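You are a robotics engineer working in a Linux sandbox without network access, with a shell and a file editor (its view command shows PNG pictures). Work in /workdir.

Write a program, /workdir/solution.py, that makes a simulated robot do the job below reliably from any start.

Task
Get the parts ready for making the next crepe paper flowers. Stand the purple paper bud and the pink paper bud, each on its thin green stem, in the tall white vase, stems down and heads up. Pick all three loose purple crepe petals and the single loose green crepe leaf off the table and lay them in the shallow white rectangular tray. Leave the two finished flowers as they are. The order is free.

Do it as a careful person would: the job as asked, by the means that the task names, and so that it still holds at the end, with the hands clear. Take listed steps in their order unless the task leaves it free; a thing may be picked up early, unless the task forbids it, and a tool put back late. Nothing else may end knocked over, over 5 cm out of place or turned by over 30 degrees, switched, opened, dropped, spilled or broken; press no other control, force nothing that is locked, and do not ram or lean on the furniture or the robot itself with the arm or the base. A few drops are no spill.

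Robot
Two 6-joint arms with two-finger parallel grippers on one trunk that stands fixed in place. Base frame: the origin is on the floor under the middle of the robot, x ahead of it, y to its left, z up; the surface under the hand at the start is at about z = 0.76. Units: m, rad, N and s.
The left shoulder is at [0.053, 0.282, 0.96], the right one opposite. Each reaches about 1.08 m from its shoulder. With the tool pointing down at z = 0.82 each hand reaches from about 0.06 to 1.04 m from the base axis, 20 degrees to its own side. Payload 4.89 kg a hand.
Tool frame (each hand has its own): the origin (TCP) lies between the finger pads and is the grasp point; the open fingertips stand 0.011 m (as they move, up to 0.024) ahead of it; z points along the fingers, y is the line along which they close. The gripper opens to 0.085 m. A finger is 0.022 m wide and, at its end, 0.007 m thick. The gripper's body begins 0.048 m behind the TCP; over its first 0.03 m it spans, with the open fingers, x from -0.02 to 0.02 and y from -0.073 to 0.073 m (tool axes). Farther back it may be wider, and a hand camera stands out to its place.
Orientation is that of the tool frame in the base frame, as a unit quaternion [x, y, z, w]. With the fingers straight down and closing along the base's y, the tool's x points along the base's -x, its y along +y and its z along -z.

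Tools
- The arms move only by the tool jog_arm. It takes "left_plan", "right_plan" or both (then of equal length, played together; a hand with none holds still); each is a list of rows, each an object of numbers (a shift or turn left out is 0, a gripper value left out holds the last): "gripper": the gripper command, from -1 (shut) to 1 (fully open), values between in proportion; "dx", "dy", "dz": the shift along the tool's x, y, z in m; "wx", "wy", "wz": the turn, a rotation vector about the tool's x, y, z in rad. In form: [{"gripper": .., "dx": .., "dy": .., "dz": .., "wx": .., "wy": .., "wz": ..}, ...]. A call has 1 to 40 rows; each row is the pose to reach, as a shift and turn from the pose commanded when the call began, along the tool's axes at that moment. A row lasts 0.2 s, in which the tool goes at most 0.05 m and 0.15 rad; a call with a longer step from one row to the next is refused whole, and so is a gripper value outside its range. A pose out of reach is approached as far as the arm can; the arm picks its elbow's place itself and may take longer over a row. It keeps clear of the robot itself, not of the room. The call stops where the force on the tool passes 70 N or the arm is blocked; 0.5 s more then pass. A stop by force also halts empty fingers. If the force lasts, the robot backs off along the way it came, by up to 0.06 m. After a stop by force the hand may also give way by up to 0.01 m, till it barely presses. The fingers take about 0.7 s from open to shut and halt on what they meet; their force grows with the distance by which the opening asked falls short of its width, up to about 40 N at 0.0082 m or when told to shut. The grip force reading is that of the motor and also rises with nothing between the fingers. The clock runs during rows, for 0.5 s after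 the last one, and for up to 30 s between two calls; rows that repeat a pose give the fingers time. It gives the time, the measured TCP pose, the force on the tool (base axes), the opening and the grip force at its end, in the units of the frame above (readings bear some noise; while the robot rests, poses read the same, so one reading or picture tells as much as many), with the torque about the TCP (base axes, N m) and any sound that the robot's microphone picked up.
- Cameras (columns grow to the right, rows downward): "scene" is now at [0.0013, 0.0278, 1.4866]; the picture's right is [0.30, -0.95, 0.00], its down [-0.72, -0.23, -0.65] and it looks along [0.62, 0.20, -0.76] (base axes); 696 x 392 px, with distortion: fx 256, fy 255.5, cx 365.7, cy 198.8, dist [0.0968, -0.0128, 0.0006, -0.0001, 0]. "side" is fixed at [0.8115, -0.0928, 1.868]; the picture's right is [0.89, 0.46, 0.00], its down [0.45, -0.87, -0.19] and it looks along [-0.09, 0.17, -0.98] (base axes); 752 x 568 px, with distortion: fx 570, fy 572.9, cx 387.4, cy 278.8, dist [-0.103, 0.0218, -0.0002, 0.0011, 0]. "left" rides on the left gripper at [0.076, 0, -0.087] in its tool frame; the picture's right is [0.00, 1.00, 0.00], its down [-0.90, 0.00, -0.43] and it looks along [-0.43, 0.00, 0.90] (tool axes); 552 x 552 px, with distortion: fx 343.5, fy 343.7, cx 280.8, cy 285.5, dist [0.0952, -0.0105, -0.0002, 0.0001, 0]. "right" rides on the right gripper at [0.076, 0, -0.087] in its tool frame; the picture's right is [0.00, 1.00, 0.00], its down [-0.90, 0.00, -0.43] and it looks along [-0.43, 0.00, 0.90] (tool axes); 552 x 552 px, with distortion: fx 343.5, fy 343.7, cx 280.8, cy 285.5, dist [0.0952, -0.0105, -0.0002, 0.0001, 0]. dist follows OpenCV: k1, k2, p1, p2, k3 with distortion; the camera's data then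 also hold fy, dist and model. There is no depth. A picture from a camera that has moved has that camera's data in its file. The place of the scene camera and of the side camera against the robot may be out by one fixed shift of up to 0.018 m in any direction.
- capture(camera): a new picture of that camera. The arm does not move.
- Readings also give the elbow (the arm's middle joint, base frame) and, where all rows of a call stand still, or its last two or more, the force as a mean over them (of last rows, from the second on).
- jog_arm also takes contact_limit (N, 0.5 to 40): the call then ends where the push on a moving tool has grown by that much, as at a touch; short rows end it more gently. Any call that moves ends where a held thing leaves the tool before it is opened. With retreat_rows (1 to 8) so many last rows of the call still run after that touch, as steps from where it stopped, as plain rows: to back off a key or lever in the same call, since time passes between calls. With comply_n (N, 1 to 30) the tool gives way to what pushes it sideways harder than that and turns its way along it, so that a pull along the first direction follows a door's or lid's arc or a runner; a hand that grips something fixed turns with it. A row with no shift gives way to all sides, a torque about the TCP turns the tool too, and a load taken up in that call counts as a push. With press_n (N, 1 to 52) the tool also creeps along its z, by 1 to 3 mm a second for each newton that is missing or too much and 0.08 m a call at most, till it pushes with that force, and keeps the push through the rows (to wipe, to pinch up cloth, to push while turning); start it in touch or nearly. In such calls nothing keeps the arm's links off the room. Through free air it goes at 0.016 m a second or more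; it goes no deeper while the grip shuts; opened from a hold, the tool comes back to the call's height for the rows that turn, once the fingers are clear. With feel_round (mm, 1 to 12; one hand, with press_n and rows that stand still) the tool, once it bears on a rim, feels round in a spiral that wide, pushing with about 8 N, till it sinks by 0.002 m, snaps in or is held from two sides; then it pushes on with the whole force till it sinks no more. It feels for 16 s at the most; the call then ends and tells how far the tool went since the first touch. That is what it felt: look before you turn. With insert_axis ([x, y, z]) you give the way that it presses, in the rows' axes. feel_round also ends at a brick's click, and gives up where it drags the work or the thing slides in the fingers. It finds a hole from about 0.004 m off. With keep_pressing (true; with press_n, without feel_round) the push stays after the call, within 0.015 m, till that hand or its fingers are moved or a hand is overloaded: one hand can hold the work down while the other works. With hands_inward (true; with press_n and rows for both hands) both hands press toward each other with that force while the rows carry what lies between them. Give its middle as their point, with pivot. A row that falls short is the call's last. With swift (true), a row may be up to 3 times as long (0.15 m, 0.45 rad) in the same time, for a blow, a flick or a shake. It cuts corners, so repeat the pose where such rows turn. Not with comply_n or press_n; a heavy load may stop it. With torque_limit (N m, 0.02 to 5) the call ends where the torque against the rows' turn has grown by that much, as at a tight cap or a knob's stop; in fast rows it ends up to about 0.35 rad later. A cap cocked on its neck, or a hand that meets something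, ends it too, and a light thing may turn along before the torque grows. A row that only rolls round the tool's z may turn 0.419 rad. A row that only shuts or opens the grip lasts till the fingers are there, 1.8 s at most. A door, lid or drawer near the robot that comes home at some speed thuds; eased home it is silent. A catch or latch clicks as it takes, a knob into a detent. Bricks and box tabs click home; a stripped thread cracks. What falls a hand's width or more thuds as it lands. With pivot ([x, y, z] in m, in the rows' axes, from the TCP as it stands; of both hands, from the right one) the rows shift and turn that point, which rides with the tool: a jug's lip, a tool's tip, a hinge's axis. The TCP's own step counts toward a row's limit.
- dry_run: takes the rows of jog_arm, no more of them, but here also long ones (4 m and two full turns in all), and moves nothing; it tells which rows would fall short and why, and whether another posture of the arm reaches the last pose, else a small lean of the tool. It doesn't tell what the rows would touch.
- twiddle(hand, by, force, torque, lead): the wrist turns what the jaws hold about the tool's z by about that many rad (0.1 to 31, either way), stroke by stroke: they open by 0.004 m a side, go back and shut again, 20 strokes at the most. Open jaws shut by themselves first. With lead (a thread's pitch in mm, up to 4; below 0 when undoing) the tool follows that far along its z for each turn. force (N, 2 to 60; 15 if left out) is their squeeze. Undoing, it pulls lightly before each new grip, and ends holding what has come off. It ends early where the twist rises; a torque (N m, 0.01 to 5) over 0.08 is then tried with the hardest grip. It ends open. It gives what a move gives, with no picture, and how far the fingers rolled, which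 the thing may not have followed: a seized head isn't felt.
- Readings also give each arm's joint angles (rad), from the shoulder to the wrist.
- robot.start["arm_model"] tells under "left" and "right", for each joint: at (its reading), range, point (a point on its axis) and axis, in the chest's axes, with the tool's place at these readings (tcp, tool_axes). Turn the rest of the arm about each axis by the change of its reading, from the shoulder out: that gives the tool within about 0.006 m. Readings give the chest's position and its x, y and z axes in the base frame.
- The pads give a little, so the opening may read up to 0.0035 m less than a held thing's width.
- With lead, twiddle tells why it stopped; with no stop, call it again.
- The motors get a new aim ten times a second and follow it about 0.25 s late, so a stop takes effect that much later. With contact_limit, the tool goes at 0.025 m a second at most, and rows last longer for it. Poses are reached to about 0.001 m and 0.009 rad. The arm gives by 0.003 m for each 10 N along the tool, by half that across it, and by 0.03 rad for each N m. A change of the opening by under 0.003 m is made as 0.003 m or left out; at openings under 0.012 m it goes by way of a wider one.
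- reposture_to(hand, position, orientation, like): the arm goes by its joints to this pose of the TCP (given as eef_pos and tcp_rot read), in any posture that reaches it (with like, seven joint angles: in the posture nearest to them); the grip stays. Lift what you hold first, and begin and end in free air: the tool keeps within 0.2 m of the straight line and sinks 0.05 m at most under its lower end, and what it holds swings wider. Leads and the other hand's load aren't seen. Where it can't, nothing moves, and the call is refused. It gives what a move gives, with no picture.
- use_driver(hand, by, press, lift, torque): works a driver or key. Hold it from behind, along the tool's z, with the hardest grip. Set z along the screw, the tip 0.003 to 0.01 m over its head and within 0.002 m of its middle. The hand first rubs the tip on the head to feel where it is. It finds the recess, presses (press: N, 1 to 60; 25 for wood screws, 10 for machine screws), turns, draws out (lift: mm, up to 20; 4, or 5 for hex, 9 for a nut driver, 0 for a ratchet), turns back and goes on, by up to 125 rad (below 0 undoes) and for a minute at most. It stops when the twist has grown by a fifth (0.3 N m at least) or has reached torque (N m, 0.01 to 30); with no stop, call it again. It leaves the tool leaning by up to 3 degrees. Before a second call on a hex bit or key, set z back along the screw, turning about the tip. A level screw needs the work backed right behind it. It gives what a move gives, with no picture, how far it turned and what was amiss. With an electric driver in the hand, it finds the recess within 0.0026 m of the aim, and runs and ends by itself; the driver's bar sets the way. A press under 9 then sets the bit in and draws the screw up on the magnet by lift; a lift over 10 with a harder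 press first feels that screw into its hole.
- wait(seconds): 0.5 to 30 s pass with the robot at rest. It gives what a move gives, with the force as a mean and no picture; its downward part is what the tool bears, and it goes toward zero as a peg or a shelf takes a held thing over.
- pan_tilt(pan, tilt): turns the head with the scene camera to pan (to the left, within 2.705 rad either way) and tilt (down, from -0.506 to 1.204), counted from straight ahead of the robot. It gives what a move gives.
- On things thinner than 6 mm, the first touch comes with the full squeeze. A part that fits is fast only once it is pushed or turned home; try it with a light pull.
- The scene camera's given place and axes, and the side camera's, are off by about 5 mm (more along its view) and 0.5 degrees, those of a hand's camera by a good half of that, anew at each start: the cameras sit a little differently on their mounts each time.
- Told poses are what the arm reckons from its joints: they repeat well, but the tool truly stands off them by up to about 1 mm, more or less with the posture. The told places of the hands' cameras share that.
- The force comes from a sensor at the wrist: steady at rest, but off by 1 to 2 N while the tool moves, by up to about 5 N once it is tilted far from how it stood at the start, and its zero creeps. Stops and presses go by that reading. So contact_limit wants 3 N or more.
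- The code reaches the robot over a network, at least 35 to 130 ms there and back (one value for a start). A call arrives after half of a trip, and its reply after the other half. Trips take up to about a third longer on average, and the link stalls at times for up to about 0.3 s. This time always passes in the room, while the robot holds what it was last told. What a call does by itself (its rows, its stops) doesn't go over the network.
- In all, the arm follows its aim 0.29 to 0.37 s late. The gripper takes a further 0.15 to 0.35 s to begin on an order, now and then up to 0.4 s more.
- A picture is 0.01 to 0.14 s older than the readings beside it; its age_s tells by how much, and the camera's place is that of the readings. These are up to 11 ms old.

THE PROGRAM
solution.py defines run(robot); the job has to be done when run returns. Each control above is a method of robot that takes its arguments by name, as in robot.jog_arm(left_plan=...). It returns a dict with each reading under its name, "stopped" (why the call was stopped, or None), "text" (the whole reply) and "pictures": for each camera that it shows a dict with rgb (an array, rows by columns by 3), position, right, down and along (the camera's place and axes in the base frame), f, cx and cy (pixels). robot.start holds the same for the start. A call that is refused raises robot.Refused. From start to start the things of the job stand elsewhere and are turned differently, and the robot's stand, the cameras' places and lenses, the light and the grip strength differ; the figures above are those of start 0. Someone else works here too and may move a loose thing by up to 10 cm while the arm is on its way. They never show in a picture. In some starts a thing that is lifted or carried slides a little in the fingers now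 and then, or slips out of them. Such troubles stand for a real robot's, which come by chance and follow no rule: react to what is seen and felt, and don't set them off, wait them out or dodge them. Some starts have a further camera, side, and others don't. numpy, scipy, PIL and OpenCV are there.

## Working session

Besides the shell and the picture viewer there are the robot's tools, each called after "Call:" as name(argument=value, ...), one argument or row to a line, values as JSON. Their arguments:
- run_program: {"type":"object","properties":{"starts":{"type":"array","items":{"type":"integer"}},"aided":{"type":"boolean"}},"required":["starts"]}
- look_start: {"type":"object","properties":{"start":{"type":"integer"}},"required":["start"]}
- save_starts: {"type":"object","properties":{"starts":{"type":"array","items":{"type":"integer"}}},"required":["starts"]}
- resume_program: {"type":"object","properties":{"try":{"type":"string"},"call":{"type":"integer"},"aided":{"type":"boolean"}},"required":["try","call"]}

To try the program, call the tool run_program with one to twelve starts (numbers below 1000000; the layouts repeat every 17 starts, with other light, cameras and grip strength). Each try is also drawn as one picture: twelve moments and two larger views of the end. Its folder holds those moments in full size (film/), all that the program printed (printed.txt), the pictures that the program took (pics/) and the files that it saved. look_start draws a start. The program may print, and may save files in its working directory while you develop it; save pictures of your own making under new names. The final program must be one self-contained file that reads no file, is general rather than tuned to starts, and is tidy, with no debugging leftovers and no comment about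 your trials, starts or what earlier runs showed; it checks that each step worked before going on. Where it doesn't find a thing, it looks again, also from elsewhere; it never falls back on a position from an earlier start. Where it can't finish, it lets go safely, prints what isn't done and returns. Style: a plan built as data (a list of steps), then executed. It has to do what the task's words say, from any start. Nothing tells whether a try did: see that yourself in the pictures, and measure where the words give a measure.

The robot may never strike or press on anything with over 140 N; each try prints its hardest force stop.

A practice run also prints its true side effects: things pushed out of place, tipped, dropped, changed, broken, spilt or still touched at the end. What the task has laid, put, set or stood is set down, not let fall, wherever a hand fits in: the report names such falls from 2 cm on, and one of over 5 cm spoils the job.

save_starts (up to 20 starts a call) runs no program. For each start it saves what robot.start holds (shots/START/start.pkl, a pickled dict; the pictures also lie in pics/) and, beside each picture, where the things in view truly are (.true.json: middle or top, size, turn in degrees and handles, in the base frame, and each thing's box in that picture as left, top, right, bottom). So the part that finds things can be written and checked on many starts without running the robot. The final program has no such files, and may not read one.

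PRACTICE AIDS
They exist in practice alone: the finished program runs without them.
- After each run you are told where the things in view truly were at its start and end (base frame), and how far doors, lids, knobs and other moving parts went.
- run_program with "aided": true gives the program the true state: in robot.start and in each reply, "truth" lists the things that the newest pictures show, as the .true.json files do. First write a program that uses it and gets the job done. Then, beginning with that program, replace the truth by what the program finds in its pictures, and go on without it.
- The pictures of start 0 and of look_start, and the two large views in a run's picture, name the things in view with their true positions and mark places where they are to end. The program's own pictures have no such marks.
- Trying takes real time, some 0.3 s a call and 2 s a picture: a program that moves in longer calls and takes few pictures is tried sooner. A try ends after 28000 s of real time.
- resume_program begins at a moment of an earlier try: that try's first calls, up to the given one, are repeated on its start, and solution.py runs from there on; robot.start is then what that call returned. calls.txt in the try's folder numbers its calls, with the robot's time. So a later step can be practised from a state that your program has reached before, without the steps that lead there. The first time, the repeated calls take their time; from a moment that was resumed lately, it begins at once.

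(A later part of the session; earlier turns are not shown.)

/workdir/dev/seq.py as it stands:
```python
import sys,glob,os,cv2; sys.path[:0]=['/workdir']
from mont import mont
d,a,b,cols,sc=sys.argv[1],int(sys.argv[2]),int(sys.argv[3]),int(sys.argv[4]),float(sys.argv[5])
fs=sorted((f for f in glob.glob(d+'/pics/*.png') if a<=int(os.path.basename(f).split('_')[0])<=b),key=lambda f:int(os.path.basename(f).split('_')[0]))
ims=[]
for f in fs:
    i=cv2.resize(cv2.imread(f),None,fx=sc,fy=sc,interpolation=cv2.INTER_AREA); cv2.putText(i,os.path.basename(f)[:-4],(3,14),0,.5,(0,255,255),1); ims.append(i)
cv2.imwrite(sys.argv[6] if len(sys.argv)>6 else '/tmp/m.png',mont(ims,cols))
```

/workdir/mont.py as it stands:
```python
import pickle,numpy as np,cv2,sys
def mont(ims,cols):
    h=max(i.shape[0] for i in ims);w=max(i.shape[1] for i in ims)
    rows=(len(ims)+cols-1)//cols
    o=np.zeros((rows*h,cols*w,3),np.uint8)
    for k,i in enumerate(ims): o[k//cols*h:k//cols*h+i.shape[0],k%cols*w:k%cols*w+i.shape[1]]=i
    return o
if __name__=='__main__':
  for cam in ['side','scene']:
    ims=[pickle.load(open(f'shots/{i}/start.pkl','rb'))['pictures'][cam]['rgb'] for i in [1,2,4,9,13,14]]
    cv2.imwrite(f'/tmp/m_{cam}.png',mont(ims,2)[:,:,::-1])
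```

View /tmp/m.png

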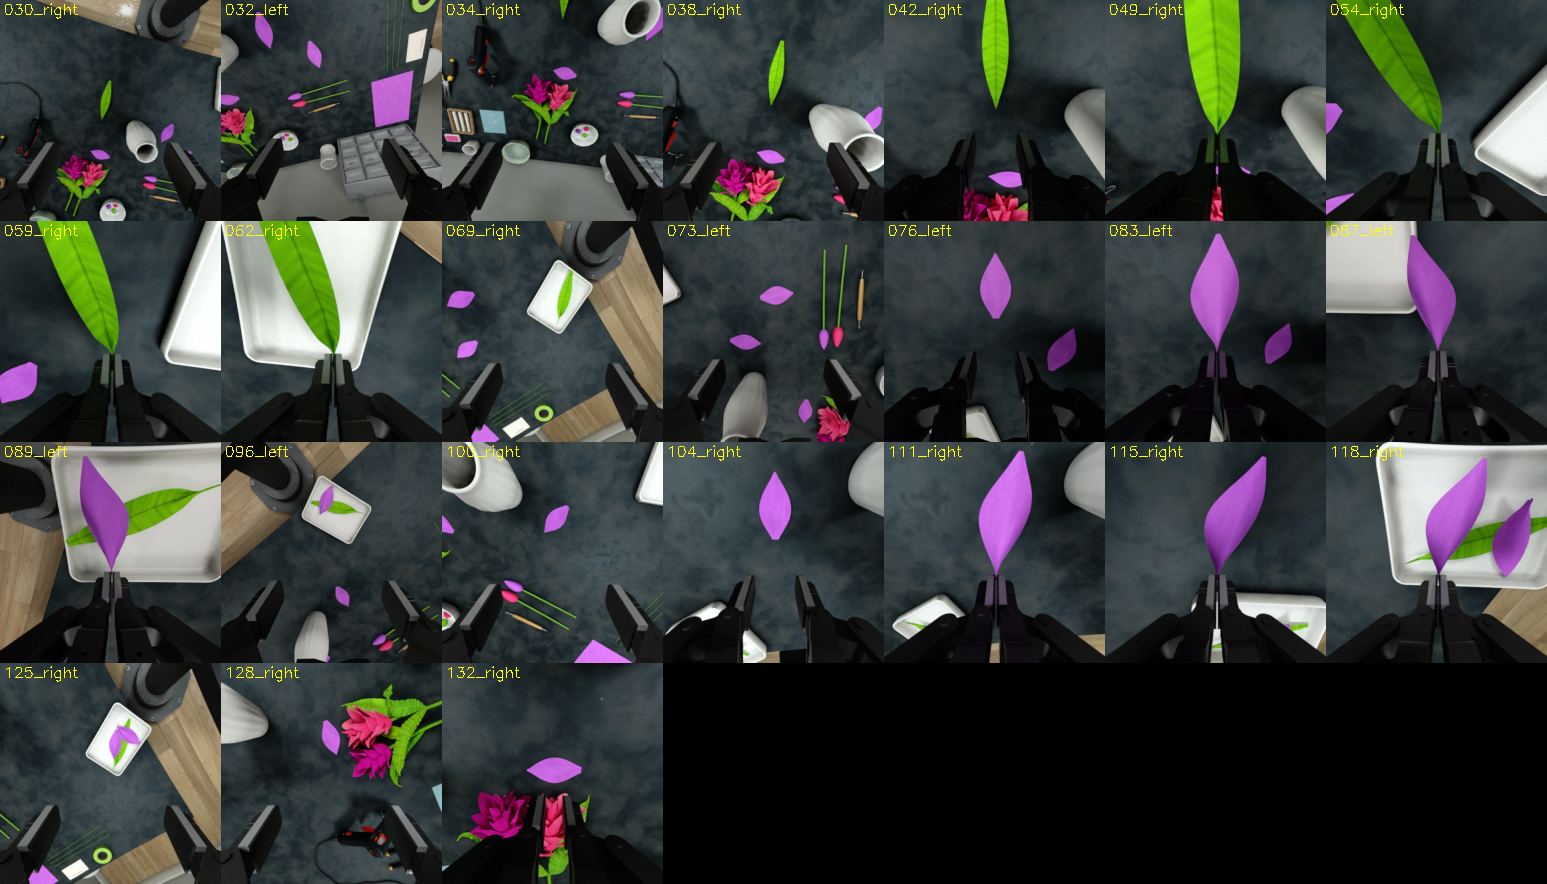

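View /tmp/m2.png

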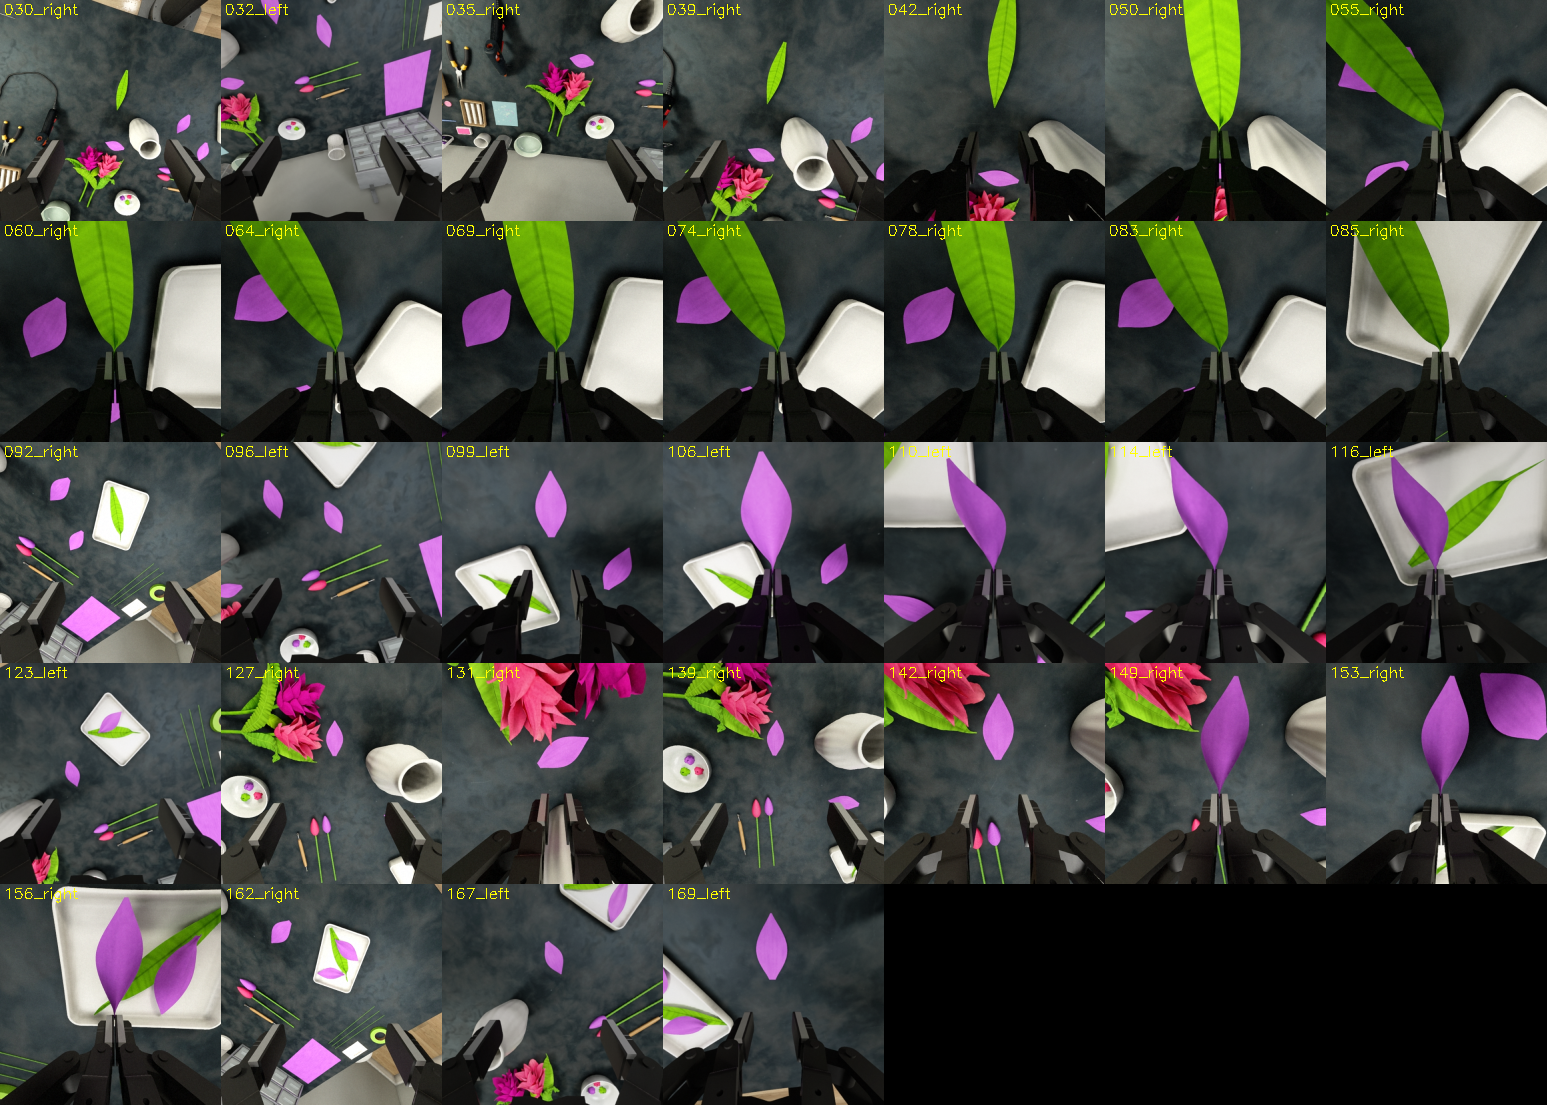

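Call:
run_program(
  starts=[2718,14142,31416,57721,123457,246813,399999,505050,667408,777013,862001,998877],
  aided=false,
)

```text
start 2718: the program ran to its end; ended at 384 s after 220 calls; force stops 0; side effects: none; picture: runs/031_start2718/film.png
truly, at the start (base frame, m): paper bud middle [0.884, 0.026, 0.767], turned -88.0 degrees; tall vase middle [0.801, -0.055, 0.855], turned -179.0 degrees; paper bud middle [0.925, 0.031, 0.767], turned -91.0 degrees; crepe petal middle [0.837, -0.314, 0.761], its own corners [[0.824, -0.289, 0.762], [0.818, -0.329, 0.762], [0.853, -0.333, 0.762], [0.855, -0.292, 0.762]], 100% lying open; petal tray middle [0.546, 0.106, 0.771], turned -167.0 degrees; crepe petal middle [0.667, -0.068, 0.761], its own corners [[0.641, -0.08, 0.762], [0.681, -0.089, 0.762], [0.687, -0.053, 0.762], [0.646, -0.048, 0.761]], 100% lying open; crepe petal middle [0.763, 0.056, 0.761], its own corners [[0.741, 0.038, 0.762], [0.781, 0.039, 0.762], [0.778, 0.075, 0.762], [0.738, 0.07, 0.761]], 100% lying open; crepe leaf middle [0.6, -0.35, 0.762], its own corners [[0.557, -0.364, 0.76], [0.631, -0.364, 0.76], [0.63, -0.336, 0.766], [0.556, -0.34, 0.766]], 100% lying open
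truly, at the end (base frame, m): paper bud middle [0.81, -0.043, 0.89], turned 78.0 degrees; tall vase middle [0.801, -0.055, 0.855], turned -179.0 degrees; paper bud middle [0.808, -0.051, 0.887], turned -14.0 degrees; crepe petal middle [0.599, 0.106, 0.771], its own corners [[0.581, 0.125, 0.769], [0.59, 0.085, 0.765], [0.62, 0.096, 0.765], [0.602, 0.133, 0.769]], 96% lying open; petal tray middle [0.546, 0.106, 0.771], turned -167.0 degrees; crepe petal middle [0.548, 0.093, 0.775], its own corners [[0.532, 0.115, 0.778], [0.535, 0.075, 0.769], [0.566, 0.082, 0.765], [0.554, 0.12, 0.775]], 93% lying open; crepe petal middle [0.506, 0.113, 0.772], its own corners [[0.525, 0.095, 0.769], [0.515, 0.134, 0.766], [0.485, 0.121, 0.765], [0.505, 0.086, 0.77]], 93% lying open; crepe leaf middle [0.557, 0.108, 0.768], its own corners [[0.541, 0.067, 0.764], [0.586, 0.126, 0.767], [0.565, 0.141, 0.772], [0.521, 0.082, 0.77]], 100% lying open
truly, parts that move: glue gun switch turns from -12 (shut) to 12 (open) degrees: -12 at the start, -12 to -12 on the way, -12 at the end; glue gun trigger turns from 0 (shut) to 18 (open) degrees: -0 at the start, -0 to -0 on the way, -0 at the end; wire stand turns from 0 (shut) to 95 (open) degrees: 0.1 at the start, 0.1 to 0.1 on the way, 0.1 at the end; second third bits cabinet drawer slides from 0 (shut) to 94 (open) mm: 0 at the start, 0 to 0 on the way, 0 at the end; top right bits cabinet drawer slides from 0 (shut) to 94 (open) mm: 0 at the start, 0 to 0 on the way, 0 at the end; top third bits cabinet drawer slides from 0 (shut) to 94 (open) mm: 0 at the start, 0 to 0 on the way, 0 at the end; second right bits cabinet drawer slides from 0 (shut) to 94 (open) mm: 0 at the start, 0 to 0 on the way, 0 at the end
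The petals and the leaf lie in the tray, and both buds stand in the vase.

start 14142: the program ran to its end; ended at 371 s after 220 calls; force stops 0; side effects: none; picture: runs/031_start14142/film.png
truly, at the start (base frame, m): paper bud middle [0.884, 0.026, 0.767], turned -88.0 degrees; tall vase middle [0.801, -0.055, 0.855], turned -179.0 degrees; paper bud middle [0.925, 0.031, 0.767], turned -91.0 degrees; crepe petal middle [0.837, -0.314, 0.761], its own corners [[0.824, -0.289, 0.762], [0.818, -0.329, 0.762], [0.853, -0.333, 0.762], [0.855, -0.292, 0.762]], 100% lying open; petal tray middle [0.546, 0.106, 0.771], turned -167.0 degrees; crepe petal middle [0.667, -0.068, 0.761], its own corners [[0.641, -0.08, 0.762], [0.681, -0.089, 0.762], [0.687, -0.053, 0.762], [0.646, -0.048, 0.761]], 100% lying open; crepe petal middle [0.763, 0.056, 0.761], its own corners [[0.741, 0.038, 0.762], [0.781, 0.039, 0.762], [0.778, 0.075, 0.762], [0.738, 0.07, 0.761]], 100% lying open; crepe leaf middle [0.6, -0.35, 0.762], its own corners [[0.557, -0.364, 0.76], [0.631, -0.364, 0.76], [0.63, -0.336, 0.766], [0.556, -0.34, 0.766]], 100% lying open
truly, at the end (base frame, m): paper bud middle [0.809, -0.046, 0.889], turned 75.0 degrees; tall vase middle [0.801, -0.055, 0.855], turned -179.0 degrees; paper bud middle [0.81, -0.06, 0.888], turned 32.0 degrees; crepe petal middle [0.58, 0.104, 0.771], its own corners [[0.568, 0.127, 0.768], [0.565, 0.086, 0.766], [0.597, 0.088, 0.766], [0.59, 0.128, 0.768]], 96% lying open; petal tray middle [0.546, 0.106, 0.771], turned -167.0 degrees; crepe petal middle [0.549, 0.099, 0.774], its own corners [[0.536, 0.123, 0.772], [0.534, 0.083, 0.766], [0.566, 0.085, 0.769], [0.558, 0.124, 0.773]], 97% lying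 open; crepe petal middle [0.502, 0.109, 0.776], its own corners [[0.517, 0.087, 0.771], [0.517, 0.128, 0.776], [0.486, 0.124, 0.769], [0.495, 0.085, 0.767]], 92% lying open; crepe leaf middle [0.537, 0.106, 0.77], its own corners [[0.519, 0.066, 0.765], [0.566, 0.122, 0.772], [0.549, 0.137, 0.775], [0.5, 0.082, 0.769]], 100% lying open
truly, parts that move: glue gun switch turns from -12 (shut) to 12 (open) degrees: -12 at the start, -12 to -12 on the way, -12 at the end; glue gun trigger turns from 0 (shut) to 18 (open) degrees: -0 at the start, -0 to -0 on the way, -0 at the end; wire stand turns from 0 (shut) to 95 (open) degrees: 0.1 at the start, 0.1 to 0.1 on the way, 0.1 at the end; pliers handle turns from 0 (shut) to 24 (open) degrees: 12 at the start, 12 to 12 on the way, 12 at the end; second third bits cabinet drawer slides from 0 (shut) to 94 (open) mm: 0 at the start, 0 to 0 on the way, 0 at the end; top right bits cabinet drawer slides from 0 (shut) to 94 (open) mm: 0 at the start, 0 to 0 on the way, 0 at the end; top third bits cabinet drawer slides from 0 (shut) to 94 (open) mm: 0 at the start, 0 to 0 on the way, 0 at the end; second right bits cabinet drawer slides from 0 (shut) to 94 (open) mm: 0 at the start, 0 to 0 on the way, 0 at the end
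The petals and the leaf lie in the tray, and both buds stand in the vase.

start 31416: the program ran to its end; ended at 401 s after 219 calls; force stops 0; side effects: none; picture: runs/031_start31416/film.png
truly, at the start (base frame, m): paper bud middle [0.934, 0.126, 0.767], turned -88.0 degrees; tall vase middle [0.99, -0.079, 0.855], turned -103.0 degrees; paper bud middle [0.975, 0.131, 0.767], turned -91.0 degrees; crepe petal middle [0.887, -0.214, 0.761], its own corners [[0.874, -0.189, 0.762], [0.868, -0.229, 0.762], [0.903, -0.233, 0.762], [0.905, -0.192, 0.762]], 100% lying open; petal tray middle [0.484, 0.07, 0.771], turned -147.0 degrees; crepe petal middle [0.717, 0.032, 0.761], its own corners [[0.691, 0.02, 0.762], [0.731, 0.011, 0.762], [0.737, 0.047, 0.762], [0.696, 0.052, 0.761]], 100% lying open; crepe petal middle [0.813, 0.156, 0.761], its own corners [[0.791, 0.138, 0.762], [0.832, 0.139, 0.762], [0.828, 0.175, 0.762], [0.788, 0.17, 0.761]], 100% lying open; crepe leaf middle [0.65, -0.25, 0.762], its own corners [[0.607, -0.264, 0.76], [0.681, -0.264, 0.76], [0.68, -0.236, 0.766], [0.606, -0.24, 0.766]], 100% lying open
truly, at the end (base frame, m): paper bud middle [0.987, -0.071, 0.888], turned 92.0 degrees; tall vase middle [0.99, -0.079, 0.855], turned -103.0 degrees; paper bud middle [0.996, -0.077, 0.891], turned 86.0 degrees; crepe petal middle [0.445, 0.026, 0.776], its own corners [[0.426, 0.044, 0.773], [0.438, 0.006, 0.765], [0.466, 0.018, 0.772], [0.446, 0.053, 0.778]], 92% lying open; petal tray middle [0.484, 0.07, 0.771], turned -147.0 degrees; crepe petal middle [0.492, 0.068, 0.772], its own corners [[0.466, 0.074, 0.766], [0.492, 0.043, 0.774], [0.515, 0.068, 0.768], [0.482, 0.093, 0.765]], 97% lying open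; crepe petal middle [0.51, 0.103, 0.771], its own corners [[0.533, 0.091, 0.768], [0.513, 0.126, 0.766], [0.487, 0.106, 0.765], [0.515, 0.076, 0.769]], 96% lying open; crepe leaf middle [0.471, 0.055, 0.769], its own corners [[0.427, 0.05, 0.77], [0.5, 0.04, 0.776], [0.503, 0.061, 0.771], [0.431, 0.074, 0.764]], 100% lying open
truly, parts that move: glue gun switch turns from -12 (shut) to 12 (open) degrees: -12 at the start, -12 to -12 on the way, -12 at the end; glue gun trigger turns from 0 (shut) to 18 (open) degrees: -0 at the start, -0 to -0 on the way, -0 at the end; wire stand turns from 0 (shut) to 95 (open) degrees: 0.1 at the start, 0.1 to 0.1 on the way, 0.1 at the end; pliers handle turns from 0 (shut) to 24 (open) degrees: 12 at the start, 12 to 12 on the way, 12 at the end; top right bits cabinet drawer slides from 0 (shut) to 94 (open) mm: 0 at the start, 0 to 0 on the way, 0 at the end; bottom right bits cabinet drawer slides from 0 (shut) to 94 (open) mm: 0 at the start, 0 to 0 on the way, 0 at the end; second right bits cabinet drawer slides from 0 (shut) to 94 (open) mm: 0 at the start, 0 to 0 on the way, 0 at the end
The petals and the leaf lie in the tray, and both buds stand in the vase.

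start 57721: the program ran to its end; ended at 389 s after 222 calls; force stops 0; side effects: none; picture: runs/031_start57721/film.png
truly, at the start (base frame, m): paper bud middle [0.934, 0.126, 0.767], turned -88.0 degrees; tall vase middle [0.768, -0.057, 0.855], turned 60.0 degrees; paper bud middle [0.975, 0.131, 0.767], turned -91.0 degrees; crepe petal middle [0.887, -0.214, 0.761], its own corners [[0.874, -0.189, 0.762], [0.868, -0.229, 0.762], [0.903, -0.233, 0.762], [0.905, -0.192, 0.762]], 100% lying open; petal tray middle [0.541, -0.017, 0.771], turned -16.0 degrees; crepe petal middle [0.717, 0.032, 0.761], its own corners [[0.691, 0.021, 0.762], [0.731, 0.011, 0.762], [0.737, 0.047, 0.762], [0.696, 0.052, 0.761]], 100% lying open; crepe petal middle [0.813, 0.156, 0.761], its own corners [[0.791, 0.138, 0.762], [0.831, 0.14, 0.762], [0.828, 0.175, 0.762], [0.788, 0.17, 0.761]], 100% lying open; crepe leaf middle [0.65, -0.25, 0.762], its own corners [[0.607, -0.264, 0.76], [0.681, -0.263, 0.76], [0.68, -0.236, 0.766], [0.607, -0.24, 0.766]], 100% lying open
truly, at the end (base frame, m): paper bud middle [0.775, -0.049, 0.889], turned 77.0 degrees; tall vase middle [0.768, -0.057, 0.855], turned 60.0 degrees; paper bud middle [0.777, -0.061, 0.888], turned 35.0 degrees; crepe petal middle [0.535, -0.027, 0.774], its own corners [[0.535, 0.0, 0.777], [0.514, -0.033, 0.768], [0.542, -0.046, 0.765], [0.555, -0.009, 0.775]], 91% lying open; petal tray middle [0.541, -0.017, 0.771], turned -15.0 degrees; crepe petal middle [0.587, -0.023, 0.774], its own corners [[0.592, -0.048, 0.765], [0.607, -0.01, 0.771], [0.574, -0.003, 0.774], [0.569, -0.043, 0.768]], 98% lying open; crepe petal middle [0.503, 0.006, 0.776], its own corners [[0.509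, -0.02, 0.777], [0.523, 0.018, 0.772], [0.492, 0.024, 0.765], [0.487, -0.016, 0.773]], 91% lying open; crepe leaf middle [0.54, -0.016, 0.769], its own corners [[0.507, -0.045, 0.764], [0.573, -0.012, 0.771], [0.562, 0.008, 0.776], [0.496, -0.024, 0.77]], 100% lying open
truly, parts that move: glue gun switch turns from -12 (shut) to 12 (open) degrees: -12 at the start, -12 to -12 on the way, -12 at the end; glue gun trigger turns from 0 (shut) to 18 (open) degrees: -0 at the start, -0 to -0 on the way, -0 at the end; wire stand turns from 0 (shut) to 95 (open) degrees: 0.1 at the start, 0.1 to 0.1 on the way, 0.1 at the end; pliers handle turns from 0 (shut) to 24 (open) degrees: 12 at the start, 12 to 12 on the way, 12 at the end; second right bits cabinet drawer slides from 0 (shut) to 94 (open) mm: 0 at the start, 0 to 0 on the way, 0 at the end
The petals and the leaf lie in the tray, and both buds stand in the vase.

start 123457: the program ran to its end; ended at 389 s after 230 calls; force stops 0; side effects: none; picture: runs/031_start123457/film.png
truly, at the start (base frame, m): paper bud middle [0.884, 0.076, 0.767], turned -88.0 degrees; tall vase middle [0.784, -0.054, 0.855], turned 74.0 degrees; paper bud middle [0.925, 0.081, 0.767], turned -91.0 degrees; crepe petal middle [0.837, -0.264, 0.761], its own corners [[0.824, -0.239, 0.762], [0.818, -0.279, 0.762], [0.853, -0.283, 0.762], [0.855, -0.242, 0.762]], 100% lying open; petal tray middle [0.449, 0.13, 0.771], turned 52.0 degrees; crepe petal middle [0.667, -0.018, 0.761], its own corners [[0.641, -0.03, 0.762], [0.681, -0.039, 0.762], [0.687, -0.003, 0.762], [0.646, 0.002, 0.761]], 100% lying open; crepe petal middle [0.763, 0.106, 0.761], its own corners [[0.741, 0.088, 0.762], [0.781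, 0.089, 0.762], [0.778, 0.125, 0.762], [0.738, 0.12, 0.761]], 100% lying open; crepe leaf middle [0.6, -0.3, 0.762], its own corners [[0.557, -0.314, 0.76], [0.631, -0.314, 0.76], [0.63, -0.286, 0.766], [0.556, -0.29, 0.766]], 100% lying open
truly, at the end (base frame, m): paper bud middle [0.795, -0.051, 0.888], turned 71.0 degrees; tall vase middle [0.784, -0.054, 0.855], turned 74.0 degrees; paper bud middle [0.782, -0.061, 0.89], turned 40.0 degrees; crepe petal middle [0.434, 0.095, 0.773], its own corners [[0.408, 0.099, 0.772], [0.438, 0.073, 0.765], [0.456, 0.1, 0.768], [0.42, 0.118, 0.775]], 94% lying open; petal tray middle [0.447, 0.131, 0.771], turned 53.0 degrees; crepe petal middle [0.454, 0.127, 0.777], its own corners [[0.428, 0.133, 0.772], [0.457, 0.104, 0.772], [0.477, 0.129, 0.773], [0.442, 0.15, 0.772]], 94% lying open; crepe petal middle [0.473, 0.159, 0.775], its own corners [[0.448, 0.163, 0.77], [0.476, 0.135, 0.777], [0.496, 0.161, 0.769], [0.461, 0.181, 0.766]], 91% lying open; crepe leaf middle [0.448, 0.131, 0.77], its own corners [[0.407, 0.113, 0.767], [0.48, 0.125, 0.774], [0.477, 0.149, 0.772], [0.404, 0.138, 0.767]], 100% lying open
truly, parts that move: glue gun switch turns from -12 (shut) to 12 (open) degrees: -12 at the start, -12 to -12 on the way, -12 at the end; glue gun trigger turns from 0 (shut) to 18 (open) degrees: -0 at the start, -0 to -0 on the way, -0 at the end; wire stand turns from 0 (shut) to 95 (open) degrees: 0.1 at the start, 0.1 to 0.1 on the way, 0.1 at the end; pliers handle turns from 0 (shut) to 24 (open) degrees: 12 at the start, 12 to 12 on the way, 12 at the end; top right bits cabinet drawer slides from 0 (shut) to 94 (open) mm: 0 at the start, 0 to 0 on the way, 0 at the end; second right bits cabinet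 drawer slides from 0 (shut) to 94 (open) mm: 0 at the start, 0 to 0 on the way, 0 at the end; top third bits cabinet drawer slides from 0 (shut) to 94 (open) mm: 0 at the start, 0 to 0 on the way, 0 at the end
The petals and the leaf lie in the tray, and both buds stand in the vase.

start 246813: the program ran to its end; ended at 579 s after 336 calls; force stops 0; side effects: none; picture: runs/031_start246813/film.png
truly, at the start (base frame, m): paper bud middle [0.934, 0.126, 0.767], turned -88.0 degrees; tall vase middle [0.791, -0.155, 0.855], turned 172.0 degrees; paper bud middle [0.975, 0.131, 0.767], turned -91.0 degrees; crepe petal middle [0.887, -0.214, 0.761], its own corners [[0.874, -0.189, 0.762], [0.868, -0.229, 0.762], [0.903, -0.233, 0.762], [0.905, -0.192, 0.762]], 100% lying open; petal tray middle [0.558, 0.065, 0.771], turned 111.0 degrees; crepe petal middle [0.717, 0.032, 0.761], its own corners [[0.691, 0.02, 0.762], [0.731, 0.011, 0.762], [0.737, 0.047, 0.762], [0.696, 0.052, 0.761]], 100% lying open; crepe petal middle [0.813, 0.156, 0.761], its own corners [[0.791, 0.138, 0.762], [0.832, 0.139, 0.762], [0.828, 0.175, 0.762], [0.788, 0.17, 0.761]], 100% lying open; crepe leaf middle [0.65, -0.25, 0.762], its own corners [[0.607, -0.264, 0.76], [0.681, -0.264, 0.76], [0.68, -0.236, 0.766], [0.606, -0.24, 0.766]], 100% lying open
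truly, at the end (base frame, m): paper bud middle [0.801, -0.147, 0.889], turned 71.0 degrees; tall vase middle [0.791, -0.155, 0.855], turned 172.0 degrees; paper bud middle [0.8, -0.159, 0.889], turned 4.0 degrees; crepe petal middle [0.573, 0.027, 0.774], its own corners [[0.56, 0.006, 0.767], [0.595, 0.026, 0.769], [0.584, 0.046, 0.769], [0.546, 0.03, 0.772]], 87% lying open; petal tray middle [0.559, 0.066, 0.771], turned 111.0 degrees; crepe petal middle [0.557, 0.105, 0.771], its own corners [[0.539, 0.085, 0.768], [0.578, 0.097, 0.766], [0.565, 0.126, 0.766], [0.53, 0.106, 0.768]], 96% lying open; crepe petal middle [0.851, 0.157, 0.864], its own corners [[0.868, 0.155, 0.848], [0.849, 0.156, 0.883], [0.842, 0.165, 0.88], [0.863, 0.164, 0.846]], 27% lying open; crepe leaf middle [0.561, 0.049, 0.772], its own corners [[0.518, 0.058, 0.775], [0.583, 0.024, 0.767], [0.595, 0.045, 0.772], [0.529, 0.078, 0.782]], 100% lying open
truly, parts that move: glue gun switch turns from -12 (shut) to 12 (open) degrees: -12 at the start, -12 to -12 on the way, -12 at the end; glue gun trigger turns from 0 (shut) to 18 (open) degrees: -0 at the start, -0 to -0 on the way, -0 at the end; wire stand turns from 0 (shut) to 95 (open) degrees: 0.1 at the start, 0.1 to 0.1 on the way, 0.1 at the end; pliers handle turns from 0 (shut) to 24 (open) degrees: 12 at the start, 12 to 12 on the way, 12 at the end; top right bits cabinet drawer slides from 0 (shut) to 94 (open) mm: 0 at the start, 0 to 0 on the way, 0 at the end; second right bits cabinet drawer slides from 0 (shut) to 94 (open) mm: 0 at the start, 0 to 0 on the way, 0 at the end; bottom right bits cabinet drawer slides from 0 (shut) to 94 (open) mm: 0 at the start, 0 to 0 on the way, 0 at the end
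petal: the left hand did not get to its place (stopped in row 4 (left hand): the force on the tool changed by as much as was asked; the commanded pose now lies on the row's line, as far along as the tool got)
petal: the petal is not between the fingers
petal: no loose petal is to be seen
petal: no loose petal is to be seen
petal: no loose petal is to be seen
Not done: lay in tray: petal

start 399999: the program ran to its end; ended at 366 s after 222 calls; force stops 0; side effects: none; picture: runs/031_start399999/film.png
truly, at the start (base frame, m): paper bud middle [0.934, 0.126, 0.767], turned -88.0 degrees; tall vase middle [0.768, -0.057, 0.855], turned 60.0 degrees; paper bud middle [0.975, 0.131, 0.767], turned -91.0 degrees; crepe petal middle [0.887, -0.214, 0.761], its own corners [[0.874, -0.189, 0.762], [0.868, -0.229, 0.762], [0.903, -0.233, 0.762], [0.905, -0.192, 0.762]], 100% lying open; petal tray middle [0.541, -0.017, 0.771], turned -16.0 degrees; crepe petal middle [0.717, 0.032, 0.761], its own corners [[0.691, 0.021, 0.762], [0.731, 0.011, 0.762], [0.737, 0.047, 0.762], [0.696, 0.052, 0.761]], 100% lying open; crepe petal middle [0.813, 0.156, 0.761], its own corners [[0.791, 0.138, 0.762], [0.831, 0.14, 0.762], [0.828, 0.175, 0.762], [0.788, 0.17, 0.761]], 100% lying open; crepe leaf middle [0.65, -0.25, 0.762], its own corners [[0.607, -0.264, 0.76], [0.681, -0.263, 0.76], [0.68, -0.236, 0.766], [0.607, -0.24, 0.766]], 100% lying open
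truly, at the end (base frame, m): paper bud middle [0.776, -0.051, 0.888], turned 80.0 degrees; tall vase middle [0.768, -0.057, 0.855], turned 60.0 degrees; paper bud middle [0.774, -0.057, 0.887], turned -10.0 degrees; crepe petal middle [0.535, -0.026, 0.776], its own corners [[0.538, 0.0, 0.779], [0.513, -0.03, 0.769], [0.54, -0.046, 0.765], [0.557, -0.011, 0.777]], 95% lying open; petal tray middle [0.541, -0.017, 0.771], turned -16.0 degrees; crepe petal middle [0.578, -0.018, 0.776], its own corners [[0.582, -0.042, 0.766], [0.597, -0.004, 0.772], [0.564, 0.002, 0.777], [0.56, -0.039, 0.771]], 95% lying open; crepe petal middle [0.508, 0.008, 0.773], its own corners [[0.518, -0.017, 0.77], [0.526, 0.023, 0.773], [0.493, 0.025, 0.767], [0.495, -0.016, 0.767]], 97% lying open; crepe leaf middle [0.539, -0.009, 0.77], its own corners [[0.503, -0.034, 0.768], [0.572, -0.008, 0.774], [0.564, 0.013, 0.773], [0.495, -0.011, 0.766]], 100% lying open
truly, parts that move: glue gun switch turns from -12 (shut) to 12 (open) degrees: -12 at the start, -12 to -12 on the way, -12 at the end; glue gun trigger turns from 0 (shut) to 18 (open) degrees: -0 at the start, -0 to -0 on the way, -0 at the end; wire stand turns from 0 (shut) to 95 (open) degrees: 0.1 at the start, 0.1 to 0.1 on the way, 0.1 at the end; pliers handle turns from 0 (shut) to 24 (open) degrees: 12 at the start, 12 to 12 on the way, 12 at the end; second right bits cabinet drawer slides from 0 (shut) to 94 (open) mm: 0 at the start, 0 to 0 on the way, 0 at the end
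The petals and the leaf lie in the tray, and both buds stand in the vase.

start 505050: the program ran to its end; ended at 357 s after 220 calls; force stops 0; side effects: none; picture: runs/031_start505050/film.png
truly, at the start (base frame, m): paper bud middle [0.884, 0.076, 0.767], turned -88.0 degrees; tall vase middle [0.775, 0.021, 0.855], turned 170.0 degrees; paper bud middle [0.925, 0.081, 0.767], turned -91.0 degrees; crepe petal middle [0.837, -0.264, 0.761], its own corners [[0.824, -0.239, 0.762], [0.818, -0.279, 0.762], [0.853, -0.283, 0.762], [0.855, -0.242, 0.762]], 100% lying open; petal tray middle [0.521, -0.122, 0.771], turned -64.0 degrees; crepe petal middle [0.667, -0.018, 0.761], its own corners [[0.641, -0.03, 0.762], [0.681, -0.039, 0.762], [0.687, -0.003, 0.762], [0.646, 0.002, 0.761]], 100% lying open; crepe petal middle [0.763, 0.106, 0.761], its own corners [[0.741, 0.088, 0.762], [0.781, 0.089, 0.762], [0.778, 0.125, 0.762], [0.738, 0.12, 0.761]], 100% lying open; crepe leaf middle [0.6, -0.3, 0.762], its own corners [[0.557, -0.314, 0.76], [0.631, -0.314, 0.76], [0.63, -0.286, 0.766], [0.556, -0.29, 0.766]], 100% lying open
truly, at the end (base frame, m): paper bud middle [0.782, 0.024, 0.887], turned 63.0 degrees; tall vase middle [0.775, 0.021, 0.855], turned 170.0 degrees; paper bud middle [0.776, 0.014, 0.89], turned 43.0 degrees; crepe petal middle [0.511, -0.119, 0.778], its own corners [[0.533, -0.105, 0.776], [0.493, -0.107, 0.769], [0.497, -0.138, 0.773], [0.536, -0.127, 0.778]], 91% lying open; petal tray middle [0.521, -0.122, 0.771], turned -64.0 degrees; crepe petal middle [0.545, -0.157, 0.777], its own corners [[0.529, -0.176, 0.767], [0.567, -0.161, 0.77], [0.552, -0.134, 0.779], [0.519, -0.157, 0.773]], 92%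 lying open; crepe petal middle [0.517, -0.084, 0.773], its own corners [[0.502, -0.105, 0.766], [0.54, -0.091, 0.772], [0.524, -0.061, 0.77], [0.491, -0.084, 0.765]], 98% lying open; crepe leaf middle [0.522, -0.116, 0.77], its own corners [[0.479, -0.106, 0.769], [0.544, -0.141, 0.776], [0.555, -0.121, 0.771], [0.491, -0.085, 0.765]], 100% lying open
truly, parts that move: glue gun switch turns from -12 (shut) to 12 (open) degrees: -12 at the start, -12 to -12 on the way, -12 at the end; glue gun trigger turns from 0 (shut) to 18 (open) degrees: -0 at the start, -0 to -0 on the way, -0 at the end; wire stand turns from 0 (shut) to 95 (open) degrees: 0.1 at the start, 0.1 to 0.1 on the way, 0.1 at the end; pliers handle turns from 0 (shut) to 24 (open) degrees: 12 at the start, 12 to 12 on the way, 12 at the end; top right bits cabinet drawer slides from 0 (shut) to 94 (open) mm: 0 at the start, 0 to 0 on the way, 0 at the end; second right bits cabinet drawer slides from 0 (shut) to 94 (open) mm: 0 at the start, 0 to 0 on the way, 0 at the end; second third bits cabinet drawer slides from 0 (shut) to 94 (open) mm: 0 at the start, 0 to 0 on the way, 0 at the end; bottom right bits cabinet drawer slides from 0 (shut) to 94 (open) mm: 0 at the start, 0 to 0 on the way, 0 at the end
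The petals and the leaf lie in the tray, and both buds stand in the vase.

start 667408: the program ran to its end; ended at 355 s after 213 calls; force stops 0; side effects: none; picture: runs/031_start667408/film.png
truly, at the start (base frame, m): paper bud middle [0.834, 0.176, 0.767], turned -88.0 degrees; tall vase middle [0.657, -0.103, 0.855], turned -37.0 degrees; paper bud middle [0.875, 0.181, 0.767], turned -91.0 degrees; crepe petal middle [0.787, -0.164, 0.761], its own corners [[0.774, -0.139, 0.762], [0.768, -0.179, 0.762], [0.803, -0.183, 0.762], [0.805, -0.142, 0.762]], 100% lying open; petal tray middle [0.417, 0.156, 0.771], turned -35.0 degrees; crepe petal middle [0.617, 0.082, 0.761], its own corners [[0.591, 0.071, 0.762], [0.631, 0.061, 0.762], [0.637, 0.097, 0.762], [0.596, 0.102, 0.761]], 100% lying open; crepe petal middle [0.713, 0.206, 0.761], its own corners [[0.691, 0.188, 0.762], [0.731, 0.19, 0.762], [0.728, 0.225, 0.762], [0.688, 0.22, 0.761]], 100% lying open; crepe leaf middle [0.55, -0.2, 0.762], its own corners [[0.507, -0.214, 0.76], [0.581, -0.213, 0.76], [0.58, -0.186, 0.766], [0.507, -0.19, 0.766]], 100% lying open
truly, at the end (base frame, m): paper bud middle [0.664, -0.097, 0.888], turned 78.0 degrees; tall vase middle [0.657, -0.103, 0.855], turned -37.0 degrees; paper bud middle [0.667, -0.106, 0.888], turned 41.0 degrees; crepe petal middle [0.374, 0.169, 0.776], its own corners [[0.383, 0.193, 0.768], [0.352, 0.166, 0.768], [0.375, 0.146, 0.776], [0.399, 0.179, 0.774]], 91% lying open; petal tray middle [0.417, 0.156, 0.771], turned -35.0 degrees; crepe petal middle [0.428, 0.166, 0.778], its own corners [[0.42, 0.141, 0.778], [0.449, 0.167, 0.769], [0.425, 0.188, 0.77], [0.403, 0.155, 0.779]], 93% lying open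; crepe petal middle [0.454, 0.145, 0.773], its own corners [[0.447, 0.119, 0.77], [0.476, 0.148, 0.766], [0.451, 0.168, 0.767], [0.43, 0.133, 0.771]], 95% lying open; crepe leaf middle [0.428, 0.157, 0.768], its own corners [[0.386, 0.144, 0.769], [0.459, 0.146, 0.768], [0.457, 0.174, 0.768], [0.385, 0.164, 0.774]], 100% lying open
truly, parts that move: glue gun switch turns from -12 (shut) to 12 (open) degrees: -12 at the start, -12 to -12 on the way, -12 at the end; glue gun trigger turns from 0 (shut) to 18 (open) degrees: -0 at the start, -0 to -0 on the way, -0 at the end; wire stand turns from 0 (shut) to 95 (open) degrees: 0.1 at the start, 0.1 to 0.1 on the way, 0.1 at the end; top right bits cabinet drawer slides from 0 (shut) to 94 (open) mm: 0 at the start, 0 to 0 on the way, 0 at the end; second right bits cabinet drawer slides from 0 (shut) to 94 (open) mm: 0 at the start, 0 to 0 on the way, 0 at the end; third right bits cabinet drawer slides from 0 (shut) to 94 (open) mm: 0 at the start, 0 to 0 on the way, 0 at the end; bottom right bits cabinet drawer slides from 0 (shut) to 94 (open) mm: 0 at the start, 0 to 0 on the way, 0 at the end; top third bits cabinet drawer slides from 0 (shut) to 94 (open) mm: 0 at the start, 0 to 0 on the way, 0 at the end
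The petals and the leaf lie in the tray, and both buds stand in the vase.

start 777013: the program ran to its end; ended at 371 s after 221 calls; force stops 0; side effects: none; picture: runs/031_start777013/film.png
truly, at the start (base frame, m): paper bud middle [0.884, 0.026, 0.767], turned -88.0 degrees; tall vase middle [0.698, -0.195, 0.855], turned -32.0 degrees; paper bud middle [0.925, 0.031, 0.767], turned -91.0 degrees; crepe petal middle [0.837, -0.314, 0.761], its own corners [[0.824, -0.289, 0.762], [0.818, -0.329, 0.762], [0.853, -0.333, 0.762], [0.855, -0.292, 0.762]], 100% lying open; petal tray middle [0.502, 0.059, 0.771], turned 3.0 degrees; crepe petal middle [0.667, -0.068, 0.761], its own corners [[0.641, -0.08, 0.762], [0.681, -0.089, 0.762], [0.687, -0.053, 0.762], [0.646, -0.048, 0.761]], 100% lying open; crepe petal middle [0.763, 0.056, 0.761], its own corners [[0.741, 0.038, 0.762], [0.781, 0.039, 0.762], [0.778, 0.075, 0.762], [0.738, 0.07, 0.761]], 100% lying open; crepe leaf middle [0.6, -0.35, 0.762], its own corners [[0.557, -0.364, 0.76], [0.631, -0.364, 0.76], [0.63, -0.336, 0.766], [0.556, -0.34, 0.766]], 100% lying open
truly, at the end (base frame, m): paper bud middle [0.702, -0.187, 0.888], turned 90.0 degrees; tall vase middle [0.698, -0.195, 0.855], turned -31.0 degrees; paper bud middle [0.698, -0.191, 0.891], turned -12.0 degrees; crepe petal middle [0.527, 0.047, 0.773], its own corners [[0.525, 0.074, 0.77], [0.507, 0.037, 0.769], [0.537, 0.027, 0.766], [0.546, 0.066, 0.768]], 95% lying open; petal tray middle [0.502, 0.059, 0.771], turned 3.0 degrees; crepe petal middle [0.499, 0.051, 0.779], its own corners [[0.491, 0.077, 0.777], [0.481, 0.038, 0.771], [0.513, 0.033, 0.774], [0.513, 0.073, 0.777]], 93% lying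 open; crepe petal middle [0.463, 0.075, 0.784], its own corners [[0.47, 0.05, 0.793], [0.484, 0.086, 0.778], [0.452, 0.088, 0.769], [0.447, 0.053, 0.788]], 82% lying open; crepe leaf middle [0.493, 0.064, 0.772], its own corners [[0.457, 0.038, 0.774], [0.526, 0.063, 0.767], [0.519, 0.085, 0.774], [0.45, 0.061, 0.782]], 100% lying open
truly, parts that move: glue gun switch turns from -12 (shut) to 12 (open) degrees: -12 at the start, -12 to -12 on the way, -12 at the end; glue gun trigger turns from 0 (shut) to 18 (open) degrees: -0 at the start, -0 to -0 on the way, -0 at the end; wire stand turns from 0 (shut) to 95 (open) degrees: 0.1 at the start, 0.1 to 0.1 on the way, 0.1 at the end; pliers handle turns from 0 (shut) to 24 (open) degrees: 12 at the start, 12 to 12 on the way, 12 at the end; top right bits cabinet drawer slides from 0 (shut) to 94 (open) mm: 0 at the start, 0 to 0 on the way, 0 at the end; second right bits cabinet drawer slides from 0 (shut) to 94 (open) mm: 0 at the start, 0 to 0 on the way, 0 at the end
The petals and the leaf lie in the tray, and both buds stand in the vase.

start 862001: the program ran to its end; ended at 386 s after 219 calls; force stops 0; side effects: none; picture: runs/031_start862001/film.png
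truly, at the start (base frame, m): paper bud middle [0.884, 0.026, 0.767], turned -88.0 degrees; tall vase middle [0.678, -0.233, 0.855], turned -157.0 degrees; paper bud middle [0.925, 0.031, 0.767], turned -91.0 degrees; crepe petal middle [0.837, -0.314, 0.761], its own corners [[0.824, -0.289, 0.762], [0.818, -0.329, 0.762], [0.853, -0.333, 0.762], [0.855, -0.292, 0.762]], 100% lying open; petal tray middle [0.418, 0.096, 0.771], turned -62.0 degrees; crepe petal middle [0.667, -0.068, 0.761], its own corners [[0.641, -0.08, 0.762], [0.681, -0.089, 0.762], [0.687, -0.053, 0.762], [0.646, -0.048, 0.761]], 100% lying open; crepe petal middle [0.763, 0.056, 0.761], its own corners [[0.741, 0.038, 0.762], [0.781, 0.039, 0.762], [0.778, 0.075, 0.762], [0.738, 0.07, 0.761]], 100% lying open; crepe leaf middle [0.6, -0.35, 0.762], its own corners [[0.557, -0.364, 0.76], [0.631, -0.364, 0.76], [0.63, -0.336, 0.766], [0.556, -0.34, 0.766]], 100% lying open
truly, at the end (base frame, m): paper bud middle [0.686, -0.23, 0.887], turned 68.0 degrees; tall vase middle [0.678, -0.233, 0.855], turned -157.0 degrees; paper bud middle [0.685, -0.239, 0.888], turned 14.0 degrees; crepe petal middle [0.407, 0.09, 0.776], its own corners [[0.425, 0.11, 0.78], [0.387, 0.1, 0.77], [0.399, 0.071, 0.765], [0.434, 0.089, 0.776]], 92% lying open; petal tray middle [0.418, 0.096, 0.771], turned -62.0 degrees; crepe petal middle [0.408, 0.138, 0.776], its own corners [[0.395, 0.115, 0.78], [0.43, 0.133, 0.77], [0.411, 0.158, 0.764], [0.381, 0.133, 0.776]], 93% lying open; crepe petal middle [0.443, 0.063, 0.773], its own corners [[0.423, 0.045, 0.769], [0.463, 0.053, 0.766], [0.453, 0.083, 0.769], [0.416, 0.066, 0.771]], 93% lying open; crepe leaf middle [0.432, 0.093, 0.769], its own corners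 [[0.393, 0.112, 0.77], [0.447, 0.063, 0.767], [0.464, 0.085, 0.77], [0.403, 0.126, 0.773]], 100% lying open
truly, parts that move: glue gun switch turns from -12 (shut) to 12 (open) degrees: -12 at the start, -12 to -12 on the way, -12 at the end; glue gun trigger turns from 0 (shut) to 18 (open) degrees: -0 at the start, -0 to -0 on the way, -0 at the end; wire stand turns from 0 (shut) to 95 (open) degrees: 0.1 at the start, 0.1 to 0.1 on the way, 0.1 at the end; top right bits cabinet drawer slides from 0 (shut) to 94 (open) mm: 0 at the start, 0 to 0 on the way, 0 at the end
The petals and the leaf lie in the tray, and both buds stand in the vase.

start 998877: the program ran to its end; ended at 365 s after 223 calls; force stops 0; side effects: none; picture: runs/031_start998877/film.png
truly, at the start (base frame, m): paper bud middle [0.834, 0.126, 0.767], turned -88.0 degrees; tall vase middle [0.673, -0.144, 0.855], turned -45.0 degrees; paper bud middle [0.875, 0.131, 0.767], turned -91.0 degrees; crepe petal middle [0.787, -0.214, 0.761], its own corners [[0.774, -0.189, 0.762], [0.768, -0.229, 0.762], [0.803, -0.233, 0.762], [0.805, -0.192, 0.762]], 100% lying open; petal tray middle [0.555, 0.212, 0.771], turned 25.0 degrees; crepe petal middle [0.617, 0.032, 0.761], its own corners [[0.591, 0.02, 0.762], [0.631, 0.011, 0.762], [0.637, 0.047, 0.762], [0.596, 0.052, 0.761]], 100% lying open; crepe petal middle [0.713, 0.156, 0.761], its own corners [[0.691, 0.138, 0.762], [0.732, 0.139, 0.762], [0.728, 0.175, 0.762], [0.688, 0.17, 0.761]], 100% lying open; crepe leaf middle [0.55, -0.25, 0.762], its own corners [[0.507, -0.264, 0.76], [0.581, -0.264, 0.76], [0.58, -0.236, 0.766], [0.506, -0.24, 0.766]], 100% lying open
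truly, at the end (base frame, m): paper bud middle [0.674, -0.139, 0.887], turned 90.0 degrees; tall vase middle [0.673, -0.144, 0.855], turned -45.0 degrees; paper bud middle [0.684, -0.14, 0.889], turned 63.0 degrees; crepe petal middle [0.592, 0.233, 0.779], its own corners [[0.572, 0.249, 0.786], [0.585, 0.213, 0.772], [0.606, 0.223, 0.764], [0.597, 0.26, 0.777]], 87% lying open; petal tray middle [0.555, 0.212, 0.771], turned 25.0 degrees; crepe petal middle [0.562, 0.201, 0.777], its own corners [[0.542, 0.219, 0.774], [0.554, 0.18, 0.77], [0.584, 0.194, 0.771], [0.562, 0.229, 0.778]], 94% lying open; crepe petal middle [0.528, 0.205, 0.773], its own corners [[0.546, 0.187, 0.767], [0.538, 0.226, 0.771], [0.507, 0.216, 0.768], [0.525, 0.179, 0.766]], 95% lying open; crepe leaf middle [0.56, 0.212, 0.769], its own corners [[0.544, 0.171, 0.769], [0.586, 0.231, 0.774], [0.567, 0.245, 0.772], [0.524, 0.186, 0.766]], 100% lying open
truly, parts that move: glue gun switch turns from -12 (shut) to 12 (open) degrees: -12 at the start, -12 to -12 on the way, -12 at the end; glue gun trigger turns from 0 (shut) to 18 (open) degrees: -0 at the start, -0 to -0 on the way, -0 at the end; wire stand turns from 0 (shut) to 95 (open) degrees: 0.1 at the start, 0.1 to 0.1 on the way, 0.1 at the end; pliers handle turns from 0 (shut) to 24 (open) degrees: 12 at the start, 12 to 12 on the way, 12 at the end; top right bits cabinet drawer slides from 0 (shut) to 94 (open) mm: 0 at the start, 0 to 0 on the way, 0 at the end; second right bits cabinet drawer slides from 0 (shut) to 94 (open) mm: 0 at the start, 0 to 0 on the way, 0 at the end; third right bits cabinet drawer slides from 0 (shut) to 94 (open) mm: 0 at the start, 0 to 0 on the way, 0 at the end
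The petals and the leaf lie in the tray, and both buds stand in the vase.
```

```bash
cd /workdir && ls runs/031_start246813/pics | grep png | tr '\n' ' '; python dev/seq.py runs/031_start246813 66 215 8 0.35 /tmp/m.png
```

```text
000_left.png 000_right.png 000_scene.png 000_side.png 002_left.png 004_right.png 007_left.png 009_right.png 013_left.png 017_left.png 021_right.png 025_right.png 027_left.png 030_right.png 032_left.png 034_right.png 039_right.png 043_right.png 050_right.png 055_right.png 060_right.png 065_right.png 070_right.png 075_right.png 079_right.png 082_right.png 089_right.png 094_left.png 097_left.png 109_left.png 111_right.png 114_left.png 116_right.png 120_left.png 122_left.png 129_left.png 132_left.png 135_left.png 142_left.png 145_right.png 149_right.png 158_right.png 162_right.png 168_right.png 173_right.png 175_right.png 181_right.png 185_left.png 187_left.png 194_left.png 195_left.png 200_left.png 203_right.png 205_left.png 207_right.png 211_left.png 213_left.png 216_left.png 220_right.png 222_right.png 225_right.png 228_left.png 230_left.png 239_right.png 249_right.png 252_left.png 255_left.png 262_left.png 263_right.png 267_left.png 270_left.png 278_right.png 289_right.png 292_left.png 296_left.png 302_left.png 303_right.png 305_left.png 308_right.png 310_left.png 312_right.png 315_left.png 317_right.png 319_left.png 321_right.png 325_left.png 327_left.png 329_left.png 333_right.png 335_right.png 337_right.png 339_left.png 341_right.png 343_left.png 346_right.png 348_left.png 350_right.png 352_left.png 354_right.png 358_left.png 360_left.png 362_left.png 366_right.png 368_right.png 370_right.png 372_left.png 374_right.png 376_left.png 378_right.png 
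```

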